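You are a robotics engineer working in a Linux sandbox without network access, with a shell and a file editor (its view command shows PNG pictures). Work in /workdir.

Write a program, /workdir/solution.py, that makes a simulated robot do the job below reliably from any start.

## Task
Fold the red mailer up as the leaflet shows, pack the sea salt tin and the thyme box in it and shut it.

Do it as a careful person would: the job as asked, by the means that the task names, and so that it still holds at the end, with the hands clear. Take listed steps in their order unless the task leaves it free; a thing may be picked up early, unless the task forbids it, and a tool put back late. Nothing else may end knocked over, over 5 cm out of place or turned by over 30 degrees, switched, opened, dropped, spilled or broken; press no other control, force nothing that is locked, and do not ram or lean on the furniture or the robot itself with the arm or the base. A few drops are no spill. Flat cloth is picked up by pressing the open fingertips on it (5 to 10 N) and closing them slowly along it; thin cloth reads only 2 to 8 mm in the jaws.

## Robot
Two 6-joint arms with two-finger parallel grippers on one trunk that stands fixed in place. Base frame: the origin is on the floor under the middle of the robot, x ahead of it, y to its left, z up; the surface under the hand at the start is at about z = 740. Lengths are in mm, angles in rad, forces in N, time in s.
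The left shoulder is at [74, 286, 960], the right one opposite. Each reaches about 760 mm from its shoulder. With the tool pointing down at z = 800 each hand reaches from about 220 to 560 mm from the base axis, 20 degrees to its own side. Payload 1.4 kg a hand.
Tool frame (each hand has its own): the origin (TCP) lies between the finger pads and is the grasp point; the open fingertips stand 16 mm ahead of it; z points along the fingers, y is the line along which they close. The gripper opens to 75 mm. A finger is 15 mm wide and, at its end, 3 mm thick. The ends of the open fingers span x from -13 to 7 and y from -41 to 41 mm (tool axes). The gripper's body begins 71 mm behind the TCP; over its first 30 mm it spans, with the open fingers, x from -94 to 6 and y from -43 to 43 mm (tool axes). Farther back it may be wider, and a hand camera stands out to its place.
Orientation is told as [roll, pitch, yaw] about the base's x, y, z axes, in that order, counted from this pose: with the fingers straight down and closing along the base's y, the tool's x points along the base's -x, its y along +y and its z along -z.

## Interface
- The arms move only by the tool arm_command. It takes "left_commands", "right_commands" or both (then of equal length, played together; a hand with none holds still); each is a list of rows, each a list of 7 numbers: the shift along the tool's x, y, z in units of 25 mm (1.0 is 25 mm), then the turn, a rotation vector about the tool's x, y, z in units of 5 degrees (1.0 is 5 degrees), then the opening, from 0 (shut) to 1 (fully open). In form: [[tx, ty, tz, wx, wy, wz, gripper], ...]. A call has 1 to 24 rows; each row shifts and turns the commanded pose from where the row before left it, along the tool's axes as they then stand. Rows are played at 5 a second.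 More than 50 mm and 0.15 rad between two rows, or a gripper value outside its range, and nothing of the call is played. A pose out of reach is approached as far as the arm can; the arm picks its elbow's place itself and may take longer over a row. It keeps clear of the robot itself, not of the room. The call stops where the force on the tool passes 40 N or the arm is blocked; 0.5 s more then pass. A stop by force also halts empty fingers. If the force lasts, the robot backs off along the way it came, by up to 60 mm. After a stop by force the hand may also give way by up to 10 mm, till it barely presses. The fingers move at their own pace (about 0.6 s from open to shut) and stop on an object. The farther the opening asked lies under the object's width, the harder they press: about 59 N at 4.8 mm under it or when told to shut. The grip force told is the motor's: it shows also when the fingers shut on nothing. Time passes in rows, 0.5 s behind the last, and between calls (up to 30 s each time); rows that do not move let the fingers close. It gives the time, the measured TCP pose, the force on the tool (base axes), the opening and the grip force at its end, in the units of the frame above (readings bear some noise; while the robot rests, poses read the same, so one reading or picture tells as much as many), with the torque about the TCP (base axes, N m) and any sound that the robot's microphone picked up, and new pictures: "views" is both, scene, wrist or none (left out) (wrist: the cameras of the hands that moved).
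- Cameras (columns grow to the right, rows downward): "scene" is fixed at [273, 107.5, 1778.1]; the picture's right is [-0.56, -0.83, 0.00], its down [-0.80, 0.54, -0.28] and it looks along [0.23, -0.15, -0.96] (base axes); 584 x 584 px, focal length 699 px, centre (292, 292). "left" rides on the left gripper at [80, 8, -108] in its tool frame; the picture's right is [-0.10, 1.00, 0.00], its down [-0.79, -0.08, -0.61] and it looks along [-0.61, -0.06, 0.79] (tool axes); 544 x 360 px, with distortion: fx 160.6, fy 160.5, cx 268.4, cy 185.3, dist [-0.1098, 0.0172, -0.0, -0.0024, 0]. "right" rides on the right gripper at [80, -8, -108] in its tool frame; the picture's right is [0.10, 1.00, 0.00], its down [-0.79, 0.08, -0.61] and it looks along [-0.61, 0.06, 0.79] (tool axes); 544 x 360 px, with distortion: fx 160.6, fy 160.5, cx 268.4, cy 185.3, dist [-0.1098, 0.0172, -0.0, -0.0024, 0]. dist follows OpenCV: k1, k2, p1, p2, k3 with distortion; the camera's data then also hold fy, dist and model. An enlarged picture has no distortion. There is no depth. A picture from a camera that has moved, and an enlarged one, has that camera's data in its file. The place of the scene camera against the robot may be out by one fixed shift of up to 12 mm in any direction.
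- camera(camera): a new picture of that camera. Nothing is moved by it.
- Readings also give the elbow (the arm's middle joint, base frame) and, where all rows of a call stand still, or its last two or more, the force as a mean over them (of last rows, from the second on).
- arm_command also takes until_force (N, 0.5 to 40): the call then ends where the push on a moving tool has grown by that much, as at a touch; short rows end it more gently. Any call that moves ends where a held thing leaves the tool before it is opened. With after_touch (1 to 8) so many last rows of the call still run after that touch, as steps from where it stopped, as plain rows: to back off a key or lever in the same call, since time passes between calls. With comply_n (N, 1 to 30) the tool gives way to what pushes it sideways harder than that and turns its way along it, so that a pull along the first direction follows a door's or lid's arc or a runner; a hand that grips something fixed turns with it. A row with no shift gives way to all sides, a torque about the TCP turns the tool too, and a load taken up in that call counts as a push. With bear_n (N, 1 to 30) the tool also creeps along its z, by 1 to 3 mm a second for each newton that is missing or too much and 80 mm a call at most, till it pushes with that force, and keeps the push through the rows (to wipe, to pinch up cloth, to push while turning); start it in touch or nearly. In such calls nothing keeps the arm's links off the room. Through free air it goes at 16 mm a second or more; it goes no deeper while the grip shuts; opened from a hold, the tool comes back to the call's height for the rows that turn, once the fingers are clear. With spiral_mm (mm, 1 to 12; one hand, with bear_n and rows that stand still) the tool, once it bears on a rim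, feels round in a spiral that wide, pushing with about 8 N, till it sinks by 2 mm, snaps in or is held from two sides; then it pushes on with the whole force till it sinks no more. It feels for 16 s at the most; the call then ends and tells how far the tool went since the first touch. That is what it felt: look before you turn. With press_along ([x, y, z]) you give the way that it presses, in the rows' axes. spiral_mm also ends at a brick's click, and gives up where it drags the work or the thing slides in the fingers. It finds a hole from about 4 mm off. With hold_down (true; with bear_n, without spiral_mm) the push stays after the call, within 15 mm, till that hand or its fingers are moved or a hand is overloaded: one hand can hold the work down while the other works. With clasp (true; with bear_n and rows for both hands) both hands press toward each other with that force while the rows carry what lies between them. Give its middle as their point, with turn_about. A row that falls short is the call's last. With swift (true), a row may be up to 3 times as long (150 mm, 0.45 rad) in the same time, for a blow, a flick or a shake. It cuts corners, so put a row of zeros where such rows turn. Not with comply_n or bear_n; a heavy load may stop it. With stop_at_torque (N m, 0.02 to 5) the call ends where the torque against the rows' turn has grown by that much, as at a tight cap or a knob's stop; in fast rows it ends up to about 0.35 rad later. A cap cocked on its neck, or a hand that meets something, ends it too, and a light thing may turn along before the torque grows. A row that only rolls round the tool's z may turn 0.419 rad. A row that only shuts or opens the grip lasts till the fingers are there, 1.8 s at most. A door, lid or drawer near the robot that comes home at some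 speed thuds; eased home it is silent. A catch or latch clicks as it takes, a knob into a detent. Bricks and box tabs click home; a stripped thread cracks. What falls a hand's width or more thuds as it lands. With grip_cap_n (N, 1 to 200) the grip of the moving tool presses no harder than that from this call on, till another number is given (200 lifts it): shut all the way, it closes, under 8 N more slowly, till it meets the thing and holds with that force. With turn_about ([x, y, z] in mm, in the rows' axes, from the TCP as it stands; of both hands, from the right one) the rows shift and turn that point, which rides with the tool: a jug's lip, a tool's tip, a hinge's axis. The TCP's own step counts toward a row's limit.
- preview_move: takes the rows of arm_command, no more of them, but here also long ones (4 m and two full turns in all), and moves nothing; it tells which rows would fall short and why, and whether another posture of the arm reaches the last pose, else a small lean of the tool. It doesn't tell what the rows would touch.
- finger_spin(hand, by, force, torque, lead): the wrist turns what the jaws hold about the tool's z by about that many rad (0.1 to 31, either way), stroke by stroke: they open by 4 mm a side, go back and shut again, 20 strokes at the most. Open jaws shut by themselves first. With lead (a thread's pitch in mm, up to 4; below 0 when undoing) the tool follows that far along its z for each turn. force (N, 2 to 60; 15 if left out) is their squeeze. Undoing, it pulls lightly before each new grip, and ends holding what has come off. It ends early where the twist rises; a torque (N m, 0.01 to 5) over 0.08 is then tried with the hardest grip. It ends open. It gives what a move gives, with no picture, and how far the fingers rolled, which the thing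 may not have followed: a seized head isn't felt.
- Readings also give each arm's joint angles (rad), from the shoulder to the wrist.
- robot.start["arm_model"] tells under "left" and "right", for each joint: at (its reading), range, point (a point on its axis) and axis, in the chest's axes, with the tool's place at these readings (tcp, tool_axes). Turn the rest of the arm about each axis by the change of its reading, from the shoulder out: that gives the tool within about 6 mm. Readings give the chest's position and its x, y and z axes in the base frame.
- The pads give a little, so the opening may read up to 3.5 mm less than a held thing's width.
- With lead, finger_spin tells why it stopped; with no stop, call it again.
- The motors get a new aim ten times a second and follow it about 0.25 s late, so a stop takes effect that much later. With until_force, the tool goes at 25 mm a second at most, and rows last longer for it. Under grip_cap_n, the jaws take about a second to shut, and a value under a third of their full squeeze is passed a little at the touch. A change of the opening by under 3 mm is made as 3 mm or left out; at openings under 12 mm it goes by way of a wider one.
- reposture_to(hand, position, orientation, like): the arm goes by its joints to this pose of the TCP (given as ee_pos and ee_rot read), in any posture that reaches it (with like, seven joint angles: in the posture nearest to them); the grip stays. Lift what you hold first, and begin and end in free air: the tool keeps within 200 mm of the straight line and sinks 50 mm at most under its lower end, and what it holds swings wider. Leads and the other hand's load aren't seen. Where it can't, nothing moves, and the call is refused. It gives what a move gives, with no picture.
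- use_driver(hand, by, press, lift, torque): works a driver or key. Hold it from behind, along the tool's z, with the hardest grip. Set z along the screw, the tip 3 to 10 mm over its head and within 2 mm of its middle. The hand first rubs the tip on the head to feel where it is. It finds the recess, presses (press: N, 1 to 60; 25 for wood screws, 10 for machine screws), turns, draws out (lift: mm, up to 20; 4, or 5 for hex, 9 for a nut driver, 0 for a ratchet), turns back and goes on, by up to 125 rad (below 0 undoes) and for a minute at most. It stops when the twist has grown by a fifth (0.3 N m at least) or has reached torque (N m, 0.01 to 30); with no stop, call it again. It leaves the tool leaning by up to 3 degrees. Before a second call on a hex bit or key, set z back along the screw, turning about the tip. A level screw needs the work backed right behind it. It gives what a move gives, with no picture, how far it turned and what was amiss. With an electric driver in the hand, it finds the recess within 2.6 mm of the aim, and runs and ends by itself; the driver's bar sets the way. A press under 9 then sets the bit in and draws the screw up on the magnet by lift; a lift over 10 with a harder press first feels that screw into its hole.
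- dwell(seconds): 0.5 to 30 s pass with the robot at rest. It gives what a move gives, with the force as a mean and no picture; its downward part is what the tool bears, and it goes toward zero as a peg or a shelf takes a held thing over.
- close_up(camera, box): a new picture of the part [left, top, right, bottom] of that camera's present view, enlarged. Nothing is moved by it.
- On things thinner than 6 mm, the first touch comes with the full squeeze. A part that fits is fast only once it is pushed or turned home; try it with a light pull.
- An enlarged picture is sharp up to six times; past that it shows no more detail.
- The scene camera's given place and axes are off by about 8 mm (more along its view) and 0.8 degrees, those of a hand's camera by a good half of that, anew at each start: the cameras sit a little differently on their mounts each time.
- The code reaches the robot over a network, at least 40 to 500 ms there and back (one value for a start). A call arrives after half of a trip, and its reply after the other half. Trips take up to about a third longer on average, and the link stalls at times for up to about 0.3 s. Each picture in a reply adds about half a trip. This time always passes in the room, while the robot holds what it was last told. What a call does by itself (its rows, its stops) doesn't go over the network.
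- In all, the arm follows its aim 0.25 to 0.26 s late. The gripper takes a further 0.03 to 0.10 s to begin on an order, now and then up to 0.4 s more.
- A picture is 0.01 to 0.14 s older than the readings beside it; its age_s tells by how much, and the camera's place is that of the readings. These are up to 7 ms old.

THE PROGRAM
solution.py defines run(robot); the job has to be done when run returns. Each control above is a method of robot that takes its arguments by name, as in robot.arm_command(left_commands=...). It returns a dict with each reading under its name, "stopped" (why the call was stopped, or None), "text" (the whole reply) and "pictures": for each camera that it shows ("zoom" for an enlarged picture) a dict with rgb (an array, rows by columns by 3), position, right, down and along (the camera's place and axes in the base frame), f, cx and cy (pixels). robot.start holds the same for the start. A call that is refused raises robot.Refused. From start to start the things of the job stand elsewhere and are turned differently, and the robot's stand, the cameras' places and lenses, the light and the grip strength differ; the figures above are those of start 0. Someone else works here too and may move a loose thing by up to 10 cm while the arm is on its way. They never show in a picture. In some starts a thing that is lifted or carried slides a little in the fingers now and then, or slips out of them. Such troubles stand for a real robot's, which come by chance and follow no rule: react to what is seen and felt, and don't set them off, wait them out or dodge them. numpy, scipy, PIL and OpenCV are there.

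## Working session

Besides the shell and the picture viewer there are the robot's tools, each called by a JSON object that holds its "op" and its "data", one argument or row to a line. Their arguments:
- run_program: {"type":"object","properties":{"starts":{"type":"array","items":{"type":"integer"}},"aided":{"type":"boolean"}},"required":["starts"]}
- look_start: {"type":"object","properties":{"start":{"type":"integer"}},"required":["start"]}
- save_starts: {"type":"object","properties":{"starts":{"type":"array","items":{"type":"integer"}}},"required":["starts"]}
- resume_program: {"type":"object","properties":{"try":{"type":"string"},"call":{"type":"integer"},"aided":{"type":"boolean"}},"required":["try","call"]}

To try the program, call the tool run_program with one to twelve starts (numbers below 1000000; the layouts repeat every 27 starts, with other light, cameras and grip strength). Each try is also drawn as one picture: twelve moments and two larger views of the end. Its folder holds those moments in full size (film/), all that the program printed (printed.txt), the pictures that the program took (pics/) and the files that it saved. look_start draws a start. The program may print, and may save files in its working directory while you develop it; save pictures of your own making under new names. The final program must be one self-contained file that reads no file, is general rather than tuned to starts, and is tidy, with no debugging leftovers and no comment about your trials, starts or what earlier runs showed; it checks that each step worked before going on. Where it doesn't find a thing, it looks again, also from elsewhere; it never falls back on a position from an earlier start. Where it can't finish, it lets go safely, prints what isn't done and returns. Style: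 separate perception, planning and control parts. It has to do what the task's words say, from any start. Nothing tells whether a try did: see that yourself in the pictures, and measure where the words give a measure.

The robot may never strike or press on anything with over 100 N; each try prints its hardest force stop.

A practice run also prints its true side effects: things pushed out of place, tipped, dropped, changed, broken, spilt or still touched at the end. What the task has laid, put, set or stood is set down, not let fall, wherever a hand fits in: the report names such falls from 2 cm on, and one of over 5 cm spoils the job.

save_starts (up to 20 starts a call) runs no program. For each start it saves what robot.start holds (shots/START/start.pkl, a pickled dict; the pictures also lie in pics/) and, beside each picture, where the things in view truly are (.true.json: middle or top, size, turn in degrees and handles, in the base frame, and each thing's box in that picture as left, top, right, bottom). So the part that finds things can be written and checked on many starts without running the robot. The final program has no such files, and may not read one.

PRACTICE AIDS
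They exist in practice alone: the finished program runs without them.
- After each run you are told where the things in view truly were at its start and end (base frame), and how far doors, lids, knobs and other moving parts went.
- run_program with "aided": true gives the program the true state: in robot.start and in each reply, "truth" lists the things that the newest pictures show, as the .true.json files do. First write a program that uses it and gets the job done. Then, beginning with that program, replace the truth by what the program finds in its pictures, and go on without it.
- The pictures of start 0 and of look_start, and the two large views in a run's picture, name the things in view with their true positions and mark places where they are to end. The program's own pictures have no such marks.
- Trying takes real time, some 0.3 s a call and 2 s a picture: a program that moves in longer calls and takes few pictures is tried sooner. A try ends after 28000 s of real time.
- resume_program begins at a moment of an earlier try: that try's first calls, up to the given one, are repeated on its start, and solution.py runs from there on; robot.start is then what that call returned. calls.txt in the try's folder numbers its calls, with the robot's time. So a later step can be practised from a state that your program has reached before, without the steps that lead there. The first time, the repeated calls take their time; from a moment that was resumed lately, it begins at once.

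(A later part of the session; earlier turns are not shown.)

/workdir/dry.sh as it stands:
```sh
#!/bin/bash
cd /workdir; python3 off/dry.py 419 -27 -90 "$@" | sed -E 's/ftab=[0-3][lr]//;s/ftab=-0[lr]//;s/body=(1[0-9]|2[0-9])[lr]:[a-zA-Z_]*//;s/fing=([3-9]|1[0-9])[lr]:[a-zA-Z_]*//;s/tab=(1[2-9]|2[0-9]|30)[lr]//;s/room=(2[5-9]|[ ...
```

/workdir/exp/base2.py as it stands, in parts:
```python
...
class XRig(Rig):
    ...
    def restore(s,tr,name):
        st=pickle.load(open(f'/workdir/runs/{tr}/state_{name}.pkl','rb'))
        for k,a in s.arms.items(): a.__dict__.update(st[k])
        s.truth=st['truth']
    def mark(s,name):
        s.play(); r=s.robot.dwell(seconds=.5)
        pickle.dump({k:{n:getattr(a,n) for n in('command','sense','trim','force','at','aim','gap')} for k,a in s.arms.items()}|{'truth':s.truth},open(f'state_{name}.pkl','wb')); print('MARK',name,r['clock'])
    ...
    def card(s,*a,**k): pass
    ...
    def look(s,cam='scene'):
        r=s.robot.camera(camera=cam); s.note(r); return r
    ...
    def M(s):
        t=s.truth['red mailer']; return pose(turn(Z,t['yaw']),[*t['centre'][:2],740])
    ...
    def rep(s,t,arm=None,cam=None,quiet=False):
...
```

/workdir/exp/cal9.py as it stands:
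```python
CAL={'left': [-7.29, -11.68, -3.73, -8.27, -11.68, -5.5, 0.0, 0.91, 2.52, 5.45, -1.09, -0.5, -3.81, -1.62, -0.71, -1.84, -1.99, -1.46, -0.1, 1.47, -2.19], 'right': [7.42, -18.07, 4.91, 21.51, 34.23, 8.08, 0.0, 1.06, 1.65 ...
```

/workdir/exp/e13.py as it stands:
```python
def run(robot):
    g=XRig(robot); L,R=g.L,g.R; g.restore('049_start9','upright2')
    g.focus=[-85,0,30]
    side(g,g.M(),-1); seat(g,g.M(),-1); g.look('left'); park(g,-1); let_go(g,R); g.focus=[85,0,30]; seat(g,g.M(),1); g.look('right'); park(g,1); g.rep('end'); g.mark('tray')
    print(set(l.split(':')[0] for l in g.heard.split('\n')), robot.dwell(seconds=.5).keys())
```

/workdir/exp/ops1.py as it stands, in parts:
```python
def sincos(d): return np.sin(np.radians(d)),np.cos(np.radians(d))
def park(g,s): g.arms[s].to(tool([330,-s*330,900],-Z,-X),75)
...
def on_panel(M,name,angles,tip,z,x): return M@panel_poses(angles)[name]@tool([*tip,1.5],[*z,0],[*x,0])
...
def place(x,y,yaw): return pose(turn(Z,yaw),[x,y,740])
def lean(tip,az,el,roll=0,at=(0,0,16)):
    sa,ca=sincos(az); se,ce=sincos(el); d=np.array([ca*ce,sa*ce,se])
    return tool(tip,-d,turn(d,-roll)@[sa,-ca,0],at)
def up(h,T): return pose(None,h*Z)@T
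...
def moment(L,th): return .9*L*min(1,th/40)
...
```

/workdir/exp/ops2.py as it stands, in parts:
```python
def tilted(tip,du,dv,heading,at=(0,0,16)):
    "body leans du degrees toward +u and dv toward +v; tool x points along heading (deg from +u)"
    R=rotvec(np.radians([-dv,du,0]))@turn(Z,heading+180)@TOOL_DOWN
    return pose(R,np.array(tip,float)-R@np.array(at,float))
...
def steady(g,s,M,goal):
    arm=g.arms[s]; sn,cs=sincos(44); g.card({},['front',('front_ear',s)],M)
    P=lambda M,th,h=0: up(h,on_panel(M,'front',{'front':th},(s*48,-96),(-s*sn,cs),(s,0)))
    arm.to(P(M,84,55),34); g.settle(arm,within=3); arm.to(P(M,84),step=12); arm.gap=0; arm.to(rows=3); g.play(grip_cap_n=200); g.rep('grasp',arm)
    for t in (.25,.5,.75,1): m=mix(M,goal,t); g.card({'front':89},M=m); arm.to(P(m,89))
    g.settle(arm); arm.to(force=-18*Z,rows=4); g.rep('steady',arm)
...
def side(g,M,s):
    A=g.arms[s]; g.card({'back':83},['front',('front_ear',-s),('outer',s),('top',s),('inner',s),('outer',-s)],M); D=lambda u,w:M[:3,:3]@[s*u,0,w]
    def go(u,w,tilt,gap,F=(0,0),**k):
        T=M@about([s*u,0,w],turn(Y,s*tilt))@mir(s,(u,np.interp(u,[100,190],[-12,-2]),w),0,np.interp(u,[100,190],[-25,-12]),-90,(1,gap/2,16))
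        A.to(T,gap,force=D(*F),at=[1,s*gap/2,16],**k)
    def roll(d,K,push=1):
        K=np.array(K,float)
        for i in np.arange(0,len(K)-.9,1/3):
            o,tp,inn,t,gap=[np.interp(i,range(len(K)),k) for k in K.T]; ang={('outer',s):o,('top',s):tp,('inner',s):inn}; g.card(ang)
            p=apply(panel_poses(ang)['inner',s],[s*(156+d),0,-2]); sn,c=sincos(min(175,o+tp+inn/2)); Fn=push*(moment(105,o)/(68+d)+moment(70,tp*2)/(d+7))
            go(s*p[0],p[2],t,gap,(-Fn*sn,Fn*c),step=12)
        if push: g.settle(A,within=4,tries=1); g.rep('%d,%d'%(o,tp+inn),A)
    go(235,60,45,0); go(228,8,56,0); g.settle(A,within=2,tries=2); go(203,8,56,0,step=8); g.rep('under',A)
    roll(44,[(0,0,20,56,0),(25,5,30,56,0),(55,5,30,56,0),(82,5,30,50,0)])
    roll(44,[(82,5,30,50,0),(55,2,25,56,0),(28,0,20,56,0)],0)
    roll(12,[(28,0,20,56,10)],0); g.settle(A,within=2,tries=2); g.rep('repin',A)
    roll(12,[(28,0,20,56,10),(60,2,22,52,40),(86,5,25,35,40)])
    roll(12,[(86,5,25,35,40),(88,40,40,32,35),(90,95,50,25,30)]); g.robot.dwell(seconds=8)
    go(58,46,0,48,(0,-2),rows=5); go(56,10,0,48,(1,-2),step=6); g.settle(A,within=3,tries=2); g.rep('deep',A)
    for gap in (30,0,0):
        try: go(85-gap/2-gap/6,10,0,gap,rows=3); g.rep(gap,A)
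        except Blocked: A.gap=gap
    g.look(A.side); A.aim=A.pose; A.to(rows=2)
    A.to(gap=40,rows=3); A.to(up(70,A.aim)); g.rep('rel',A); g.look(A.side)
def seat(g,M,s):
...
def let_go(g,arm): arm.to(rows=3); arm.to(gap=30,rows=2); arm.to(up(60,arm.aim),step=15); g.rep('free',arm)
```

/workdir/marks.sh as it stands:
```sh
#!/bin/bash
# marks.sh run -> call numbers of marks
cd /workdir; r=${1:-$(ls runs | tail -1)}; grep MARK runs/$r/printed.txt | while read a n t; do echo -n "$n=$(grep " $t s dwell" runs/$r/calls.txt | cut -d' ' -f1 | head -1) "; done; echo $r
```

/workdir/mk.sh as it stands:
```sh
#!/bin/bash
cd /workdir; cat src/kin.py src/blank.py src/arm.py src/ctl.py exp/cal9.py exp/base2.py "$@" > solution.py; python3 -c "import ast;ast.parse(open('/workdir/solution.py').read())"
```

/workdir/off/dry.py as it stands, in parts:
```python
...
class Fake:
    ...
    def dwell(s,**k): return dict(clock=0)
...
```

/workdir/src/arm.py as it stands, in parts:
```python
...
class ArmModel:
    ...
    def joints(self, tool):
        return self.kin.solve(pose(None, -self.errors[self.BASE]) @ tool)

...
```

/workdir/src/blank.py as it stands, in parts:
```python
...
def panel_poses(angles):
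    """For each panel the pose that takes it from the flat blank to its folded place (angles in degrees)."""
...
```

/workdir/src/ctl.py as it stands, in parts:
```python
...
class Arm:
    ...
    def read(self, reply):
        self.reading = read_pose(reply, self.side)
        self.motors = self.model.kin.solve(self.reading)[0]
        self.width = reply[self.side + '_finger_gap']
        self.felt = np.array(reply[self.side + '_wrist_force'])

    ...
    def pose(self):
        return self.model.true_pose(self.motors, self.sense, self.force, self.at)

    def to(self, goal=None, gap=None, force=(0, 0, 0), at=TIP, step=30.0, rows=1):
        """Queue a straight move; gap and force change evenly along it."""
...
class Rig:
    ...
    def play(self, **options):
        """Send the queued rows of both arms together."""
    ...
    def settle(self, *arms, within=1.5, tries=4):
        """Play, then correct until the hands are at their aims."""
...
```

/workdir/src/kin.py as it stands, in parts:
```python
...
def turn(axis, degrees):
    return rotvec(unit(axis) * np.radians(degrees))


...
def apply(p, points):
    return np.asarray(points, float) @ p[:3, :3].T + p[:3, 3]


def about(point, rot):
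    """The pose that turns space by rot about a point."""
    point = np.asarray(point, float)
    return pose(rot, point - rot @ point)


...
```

{"op": "resume_program", "data": {
  "try": "049_start9",
  "call": 394,
  "aided": true
}}

```text
start 9: the program ran to its end; ended at 563 s after 84 calls; force stops 0; side effects: none; picture: runs/050_start9/film.png
truly, at the start (base frame, mm): red mailer middle [419.0, -27.0, 741.0], turned -90.0 degrees; sea salt tin middle [388.0, 271.0, 749.0], turned 149.0 degrees; red mailer inside top [423.0, -27.0, 743.0], turned -90.0 degrees; thyme box middle [570.0, -241.0, 749.0], turned -82.0 degrees; grooved side middle [339.0, -555.0, 764.0], turned 90.0 degrees; red mailer left front ear middle [337.0, 81.0, 741.0], turned to -0.0 degrees (shut 90.0, open 0.0); grooved side middle [410.0, -555.0, 764.0], turned -90.0 degrees; red mailer left inner wall middle [419.0, 159.0, 741.0], turned to 0.0 degrees (shut 90.0, open 0.0); red mailer left wall top middle [419.0, 126.0, 741.0], turned to 0.0 degrees (shut 90.0, open 0.0); red mailer left outer wall middle [419.0, 92.0, 741.0], turned to -0.0 degrees (shut 90.0, open 0.0); red mailer front wall middle [336.0, -27.0, 741.0], turned to 0.0 degrees (shut 90.0, open 0.0); red mailer left back ear middle [501.0, 81.0, 741.0], turned to 0.0 degrees (shut 90.0, open 0.0); carved tile middle [499.0, -540.0, 748.0], turned -96.0 degrees; carved tile middle [499.0, -620.0, 748.0], turned -86.0 degrees; red mailer back wall middle [502.0, -27.0, 741.0], turned to -0.0 degrees (shut 90.0, open 0.0); red mailer right inner wall middle [419.0, -213.0, 741.0], turned to 0.0 degrees (shut 90.0, open 0.0)
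truly, at the end (base frame, mm): red mailer middle [398.0, -1.0, 742.0], turned -91.0 degrees; sea salt tin middle [394.0, 249.0, 749.0], turned 150.0 degrees; red mailer inside top [402.0, -1.0, 743.0], turned -91.0 degrees; thyme box middle [573.0, -242.0, 749.0], turned -85.0 degrees; red mailer left wall top middle [400.0, 126.0, 792.0], turned to 57.2 degrees (shut 90.0, open 0.0); red mailer right lid wing middle [450.0, -101.0, 854.0], turned to 1.3 degrees (shut 90.0, open 0.0); grooved side middle [339.0, -555.0, 764.0], turned 90.0 degrees; red mailer left lid wing middle [453.0, 98.0, 854.0], turned to 1.3 degrees (shut 90.0, open 0.0); red mailer left inner wall middle [399.0, 96.0, 800.0], turned to 62.6 degrees (shut 90.0, open 0.0); red mailer right wall top middle [397.0, -86.0, 802.0], turned to 94.9 degrees (shut 90.0, open 0.0); red mailer left outer wall middle [399.0, 108.0, 765.0], turned to 49.8 degrees (shut 90.0, open 0.0); grooved side middle [410.0, -555.0, 764.0], turned -90.0 degrees; red mailer left front ear middle [370.0, 86.0, 771.0], turned to 87.6 degrees (shut 90.0, open 0.0); red mailer right outer wall middle [397.0, -89.0, 772.0], turned to 89.6 degrees (shut 90.0, open 0.0); red mailer right inner wall middle [397.0, -82.0, 772.0], turned to 85.5 degrees (shut 90.0, open 0.0); bamboo tray middle [450.0, 530.0, 750.0], turned -90.0 degrees
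truly, parts that move: red mailer left front ear turns from 90 (shut) to 0 (open) degrees: -0 at the start, -14.9 to 147.8 on the way, 87.6 at the end; red mailer left inner wall turns from 90 (shut) to 0 (open) degrees: 0 at the start, 0 to 111.2 on the way, 62.6 at the end; red mailer left wall top turns from 90 (shut) to 0 (open) degrees: 0 at the start, -0.3 to 98.2 on the way, 57.2 at the end; red mailer left outer wall turns from 90 (shut) to 0 (open) degrees: -0 at the start, -0 to 90 on the way, 49.8 at the end; red mailer front wall turns from 90 (shut) to 0 (open) degrees: 0 at the start, 0 to 90.3 on the way, 89.8 at the end; red mailer left back ear turns from 90 (shut) to 0 (open) degrees: 0 at the start, -3.8 to 147.3 on the way, 87 at the end; red mailer back wall turns from 90 (shut) to 0 (open) degrees: -0 at the start, -0 to 90.2 on the way, 89.9 at the end; red mailer right inner wall turns from 90 (shut) to 0 (open) degrees: 0 at the start, 0 to 100.6 on the way, 85.5 at the end
under m-3,5,5 g0 F-6,6,-2 lfe=88 liw=22 fw=90 lbe=88 bw=90 riw=99 row=90 rwt=80 rbe=90 rfe=90 @398,1,742,-91,t1
82,35 m0,0,4 g0 F-3,-6,1 liw=40 lwt=9 low=74
repin m-1,-1,-1 g10 F0,-6,4 liw=23 lwt=1 low=37
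86,30 m1,-1,4 g40 F-4,-6,3 liw=25 lwt=3 low=86
90,145 m-2,1,0 g30 F-4,-4,6 liw=44 lwt=92 low=88
deep m-1,-2,-2 g48 F-4,-5,4 liw=60 lwt=98
30 m4,-3,-2 g30 F-5,-5,1 liw=62
0 m0,-2,-2 g8 F7,5,-5 lfe=90 liw=111 lwt=69 low=90 lbe=90
0 m0,-2,-2 g8 F6,6,-4 
rel m6,4,5 g40 F0,-1,-4 lfe=88 liw=61 lwt=56 low=51 lbe=88
seat8 m-2,-1,-1 g0 F4,2,11 
seat16 m0,0,1 g0 F4,2,16 
seat24 m-1,-1,0 g0 F2,-1,22 liw=63
seated m-2,2,3 g0 F0,-1,-5 l=-2
free m-2,1,2 g29 F0,-2,-5 
seat8 m-2,0,0 g0 F0,2,8 
seat16 m-3,0,0 g0 F0,3,15 riw=93 rwt=87
seat24 m-3,-1,-2 g0 F0,1,22 riw=86 rwt=95
seated m-1,-1,0 g0 F1,0,-5  @398,-1,742,-91,t0
end  
MARK tray 561.7
{'left_finger_gap', 'clock', 'left_elbow', 'right_finger_gap', 'left_moment', 'left_mean force', 'right_elbow', 'chest position', 'right_ee_rot', 'left_wrist_force', 'right_joint angles', 'left_finger_force', 'right_moment', "right joints allow a turn about the tool's z of", 'right_mean force', 'chest axes', "left joints allow a turn about the tool's z of", 'right_ee_pos', 'left_ee_rot', 'right_wrist_force', 'left_ee_pos', 'left_joint angles', 'right_finger_force'} dict_keys(['stopped', 'text', 'clock', 'left_ee_pos', 'left_ee_rot', 'left_wrist_force', 'left_mean force', 'left_moment', 'left_finger_gap', 'left_finger_force', 'left_joint angles', 'left_elbow', 'right_ee_pos', 'right_ee_rot', 'right_wrist_force', 'right_mean force', 'right_moment', 'right_finger_gap', 'right_finger_force', 'right_joint angles', 'right_elbow', 'chest position', 'chest axes', 'truth', 'pictures'])
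```

```bash
cd /workdir
python3 - <<'E'
s=open('/workdir/exp/ops2.py').read()
s=s.replace("go(56,10,0,48,(1,-2),step=6)","go(56,12,0,48,(1,-2),step=6)").replace("go(85-gap/2-gap/6,10,0,gap,rows=3)","go(85-gap/2-gap/6,13,0,gap,rows=3)")
s=s.replace("""    g.look(A.side); A.aim=A.pose; A.to(rows=2)
    A.to(gap=40,rows=3)""","""    go(85,12,0,0,rows=5); g.play(grip_cap_n=6); g.rep('ease',A)
    go(85,8,0,0,(0,-12),rows=6); g.rep('draw',A)
    A.aim=A.pose; A.to(rows=3); g.play(grip_cap_n=2); g.rep('light',A)
    A.to(gap=40,rows=6); g.play(grip_cap_n=200)""")
open('/workdir/exp/ops2.py','w').write(s)
E
sed -i '$d' exp/e13.py; ./mk.sh exp/ops1.py exp/ops2.py exp/e13.py
```

```text
(no output)
```

{"op": "resume_program", "data": {
  "try": "049_start9",
  "call": 394,
  "aided": true
}}

```text
start 9: the program ran to its end; ended at 568 s after 90 calls; force stops 0; side effects: none; picture: runs/051_start9/film.png
truly, at the start (base frame, mm): red mailer middle [419.0, -27.0, 741.0], turned -90.0 degrees; sea salt tin middle [388.0, 271.0, 749.0], turned 149.0 degrees; red mailer inside top [423.0, -27.0, 743.0], turned -90.0 degrees; thyme box middle [570.0, -241.0, 749.0], turned -82.0 degrees; grooved side middle [339.0, -555.0, 764.0], turned 90.0 degrees; red mailer left front ear middle [337.0, 81.0, 741.0], turned to -0.0 degrees (shut 90.0, open 0.0); grooved side middle [410.0, -555.0, 764.0], turned -90.0 degrees; red mailer left inner wall middle [419.0, 159.0, 741.0], turned to 0.0 degrees (shut 90.0, open 0.0); red mailer left wall top middle [419.0, 126.0, 741.0], turned to 0.0 degrees (shut 90.0, open 0.0); red mailer left outer wall middle [419.0, 92.0, 741.0], turned to -0.0 degrees (shut 90.0, open 0.0); red mailer front wall middle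 [336.0, -27.0, 741.0], turned to 0.0 degrees (shut 90.0, open 0.0); red mailer left back ear middle [501.0, 81.0, 741.0], turned to 0.0 degrees (shut 90.0, open 0.0); carved tile middle [499.0, -540.0, 748.0], turned -96.0 degrees; carved tile middle [499.0, -620.0, 748.0], turned -86.0 degrees; red mailer back wall middle [502.0, -27.0, 741.0], turned to -0.0 degrees (shut 90.0, open 0.0); red mailer right inner wall middle [419.0, -213.0, 741.0], turned to 0.0 degrees (shut 90.0, open 0.0)
truly, at the end (base frame, mm): red mailer middle [398.0, -1.0, 742.0], turned -90.0 degrees; sea salt tin middle [394.0, 250.0, 749.0], turned 150.0 degrees; red mailer inside top [402.0, -1.0, 743.0], turned -90.0 degrees; thyme box middle [573.0, -242.0, 749.0], turned -85.0 degrees; grooved side middle [339.0, -555.0, 764.0], turned 90.0 degrees; red mailer right lid wing middle [451.0, -100.0, 854.0], turned to 1.3 degrees (shut 90.0, open 0.0); red mailer left lid wing middle [452.0, 98.0, 854.0], turned to 1.3 degrees (shut 90.0, open 0.0); red mailer right wall top middle [397.0, -86.0, 802.0], turned to 94.9 degrees (shut 90.0, open 0.0); red mailer left wall top middle [399.0, 85.0, 802.0], turned to 93.7 degrees (shut 90.0, open 0.0); grooved side middle [410.0, -555.0, 764.0], turned -90.0 degrees; red mailer left front ear middle [369.0, 85.0, 771.0], turned to 89.5 degrees (shut 90.0, open 0.0); red mailer right outer wall middle [397.0, -89.0, 772.0], turned to 89.6 degrees (shut 90.0, open 0.0); red mailer left outer wall middle [399.0, 88.0, 772.0], turned to 89.6 degrees (shut 90.0, open 0.0); red mailer right inner wall middle [397.0, -82.0, 772.0], turned to 85.5 degrees (shut 90.0, open 0.0); red mailer left inner wall middle [399.0, 81.0, 772.0], turned to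 85.6 degrees (shut 90.0, open 0.0); bamboo tray middle [450.0, 530.0, 750.0], turned -90.0 degrees
truly, parts that move: red mailer left front ear turns from 90 (shut) to 0 (open) degrees: -0 at the start, -0 to 89.5 on the way, 89.5 at the end; red mailer left inner wall turns from 90 (shut) to 0 (open) degrees: 0 at the start, 0 to 110.2 on the way, 85.6 at the end; red mailer left wall top turns from 90 (shut) to 0 (open) degrees: 0 at the start, -0.3 to 98.1 on the way, 93.7 at the end; red mailer left outer wall turns from 90 (shut) to 0 (open) degrees: -0 at the start, -0 to 90 on the way, 89.6 at the end; red mailer front wall turns from 90 (shut) to 0 (open) degrees: 0 at the start, 0 to 90.3 on the way, 89.9 at the end; red mailer left back ear turns from 90 (shut) to 0 (open) degrees: 0 at the start, 0 to 89.5 on the way, 89.5 at the end; red mailer back wall turns from 90 (shut) to 0 (open) degrees: -0 at the start, -0 to 90.2 on the way, 89.9 at the end; red mailer right inner wall turns from 90 (shut) to 0 (open) degrees: 0 at the start, 0 to 98.8 on the way, 85.5 at the end
under m-3,5,5 g0 F-6,4,-2 lfe=88 liw=22 fw=90 lbe=88 bw=90 riw=99 row=90 rwt=80 rbe=90 rfe=90 @398,1,742,-91,t1
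82,35 m1,0,3 g0 F-3,-7,2 liw=39 lwt=8 low=75
repin m0,4,1 g10 F0,-6,3 liw=23 lwt=1 low=37
86,30 m1,-1,4 g40 F-5,-7,1 liw=26 lwt=3 low=86
90,145 m-2,2,3 g29 F-4,-5,5 liw=44 lwt=85
deep m-2,-1,0 g48 F0,1,5 liw=59 lwt=98 low=89
30 m4,-2,-1 g30 F2,3,-4 liw=61
0 m0,-3,0 g8 F7,4,0 lfe=90 liw=110 lwt=70 lbe=90
0 m0,-3,0 g8 F6,6,-1 
ease m0,-3,1 g9 F1,-1,6 
  >> ['heard: click, click']
draw m3,-1,1 g10 F2,-1,12 liw=100 lwt=81
light m-2,-2,-3 g9 F3,2,2 
rel m1,4,4 g40 F0,-2,-4 
seat8 m2,2,-1 g0 F0,0,8 l=-2
seat16 m3,3,-1 g0 F1,-1,17 liw=92 lwt=89
seat24 m4,1,-2 g0 F0,0,24 liw=86 lwt=95
seated m0,1,2 g0 F0,-1,-4 
free m-1,-1,3 g30 F0,0,-4 
seat8 m-2,1,0 g0 F-1,1,11 
seat16 m-3,2,0 g0 F1,0,15 riw=92 rwt=87
seat24 m-4,0,-2 g0 F1,0,24 riw=86 rwt=95
seated m-1,0,-1 g0 F1,0,-4  @398,-1,742,-90,t0
end  
MARK tray 568.3
```

```bash
cd /workdir
./marks.sh
cat > exp/ops3.py <<'E'

TRAY={'front':90,'back':90,**{(n,s):90 for n in('outer','top','inner','front_ear','back_ear') for s in(-1,1)}}
def pack(g,M,s,name):
    A=g.arms[s]; t=g.truth[name]; g.card(TRAY,[],M); w=52 if s<0 else 48
    G=tilted((0,-4,5),0,-30,-90)
    I=max((place(*t['centre'][:2],t['yaw']+k) for k in(90,-90)),key=lambda I:A.model.joints(I@G)[1])
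    A.to(up(70,I@G),75); A.to(up(22,I@G)); g.settle(A); A.to(I@G); g.settle(A); A.gap=0; A.to(rows=5); g.play(grip_cap_n=12); g.rep('picked',A)
    A.to(up(90,I@G),step=15); T=M@pose(None,[s*36,1,3])@G
    A.to(up(85,T)); A.to(up(66,T)); g.settle(A); g.rep('over',A); g.look(A.side); A.to(up(3,T),step=8); T=M@pose(None,[s*36,6,3])@G; A.to(up(2,T),rows=2); A.to(T,force=-3*Z,rows=2); g.rep('down',A)
    A.to(gap=w+9,rows=3); A.to(up(80,T),step=15); g.play(grip_cap_n=200); park(g,s); g.rep('packed',A); print(g.truth[name])
def wing(g,M,s):
    A=g.arms[s]; g.card({},['front',('wing',s)],M); g.focus=[s*60,40,140]
    def P(ph,r=38):
        sn,c=sincos(ph)
        return M@lean((s*(77+r*c+5*sn),52.5-r*sn+5*c,116),90+s*(np.interp(ph,[0,140],[15,-25])-90),35,90-s*90), M[:3,:3]@[-s*sn,-c,0]*moment(90,max(ph,0))/r
    T=P(-25,40)[0]; out=pose(None,M[:3,:3]@[s*45,0,10])@T; A.to(pose(None,M[:3,:3]@[s*20,-80,0])@out,0); A.to(out); A.to(T,step=15); g.settle(A,within=3,tries=2); g.rep('wing',A)
    for ph in range(-5,146,15):
        g.card({('wing',s):min(ph,140)}); T,F=P(ph); A.to(T,force=F,step=10)
        if ph in(40,85,115,145): g.settle(A,within=4,tries=1); g.rep(ph,A)
    g.robot.dwell(seconds=12)
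    for ph in (120,90,60): g.card({('wing',s):max(ph,85)}); A.to(P(ph)[0],step=12)
    A.to(pose(None,M[:3,:3]@[s*50,0,10])@A.aim); g.rep('rel',A)
def tuck(g,M,s):
    A=g.arms[s]; g.card({},['tuck','lid'],M); g.focus=[0,30,160]; sn,cs=sincos(35)
    P=lambda l,t,h=0: up(h,on_panel(M,'tuck',{'back':90,'lid':l,'tuck':t},(s*10,250),(-s*sn,-cs),(s,0)))
    A.to(pose(None,M[:3,:3]@[s*120,-60,0])@P(0,0,50),50); A.to(P(0,0,50)); g.settle(A,within=3); A.to(P(0,0),step=12); A.gap=0; A.to(rows=3); g.rep('tgrasp',A)
    for t in range(10,111,10):
        g.card({'tuck':t}); A.to(P(-t/15,t),force=-Z*min(5,t/6))
        if t in(50,110): g.rep(t,A)
    for t in (95,80,65): g.card({'tuck':t}); A.to(P(0,t),force=-2*Z)
    A.to(gap=30,rows=2); A.to(A.aim@pose(None,[0,0,-60])); g.rep('rel',A)
def close(g,M,s):
    A=g.arms[s]; g.card({},['tuck','lid'],M); g.focus=[40,0,100]
    def roll(K,d=26):
        K=np.array(K,float)
        for i in np.arange(0,len(K)-.9,1/3):
            l,t,tilt,gap,F=[np.interp(i,range(len(K)),k) for k in K.T]; ang={'back':90,'lid':l,'tuck':t}; g.card(ang)
            p=apply(panel_poses(ang)['tuck'],[0,215.2+d,-1]); at=np.array([1,s*gap/2,16])
            A.to(M@about(p,turn(X,tilt))@tilted(p,s*25,0,90-s*90,at),gap,force=-F*Z,at=at,step=10)
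        g.settle(A,within=4,tries=1); g.rep('%d,%d'%(l,t),A)
    A.to(up(70,A.aim)); A.to(M@about([0,40,215],turn(X,15))@tilted([0,40,215],s*25,0,90-s*90,[1,s*25,16]),50)
    roll([(-3,45,10,50,0)])
    roll([(-3,45,10,50,0),(8,80,10,50,4),(25,110,10,45,4)])
    roll([(25,110,10,45,4),(30,118,10,32,3),(52,120,22,30,2)])
    roll([(52,120,22,30,2),(72,115,35,32,2)])
    A.to(pose(None,M[:3,:3]@[0,-10,0])@A.aim,60,rows=3); g.rep('open',A); A.to(up(60,A.aim)); g.rep('off',A)
    def top(l): return M@tilted(apply(panel_poses({'back':90,'lid':l})['lid'],[0,200,-1]),s*20,-10,90-s*120)
    A.to(top(45),0)
    for l in range(55,91,5): g.card({'lid':l,'tuck':90}); A.to(top(l),force=-3*Z*(l>70))
    g.rep('down',A); A.to(force=-10*Z,rows=3); g.rep('press',A); g.robot.dwell(seconds=10); A.to(rows=2); A.to(up(50,A.aim),step=8); g.rep('shut',A)
E
cat > exp/e15.py <<'E'
def run(robot):
    g=XRig(robot); L,R=g.L,g.R; g.restore('051_start9','tray'); g.look()
    pack(g,g.M(),-1,'sea salt tin'); pack(g,g.M(),1,'thyme box'); g.mark('packed')
    for s in(1,-1):
        steady(g,-s,g.M(),place(400,0,-90)); wing(g,g.M(),s); park(g,s); let_go(g,g.arms[-s]); park(g,-s); g.play()
    g.mark('wings')
    tuck(g,g.M(),1); g.mark('tuck')
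    close(g,g.M(),1); park(g,1); g.rep('end'); robot.dwell(seconds=10); g.rep('later')
E
./mk.sh exp/ops[123].py exp/e15.py; ./dry.sh 110 52,120 2>&1 | cut -c1-150
```

```text
tray=484 051_start9
down  fing=2l:lid
packed  fing=-1l:innerL
{'name': 'sea salt tin', 'centre': [394.0, 250.0, 749.0], 'size': [84.0, 52.0, 18.0], 'yaw': 150.0, 'tilt': 0, 'foot_top_z': [740.0, 758.0]}
picked room=14r4 
over room=5r4 body=0r:tuck fing=-1r:lid
down  fing=2r:lid
packed  fing=-1r:outerR
{'name': 'thyme box', 'centre': [573.0, -242.0, 749.0], 'size': [90.0, 48.0, 18.0], 'yaw': -85.0, 'tilt': 0, 'foot_top_z': [740.0, 758.0]}
wing room=-2r4 
40 room=23r4 
wing room=-11l4  
40 room=16l4  
110 guard=-14 room=-46r4 plate=8r
rel guard=-23 room=-36r4 plate=-4r
```

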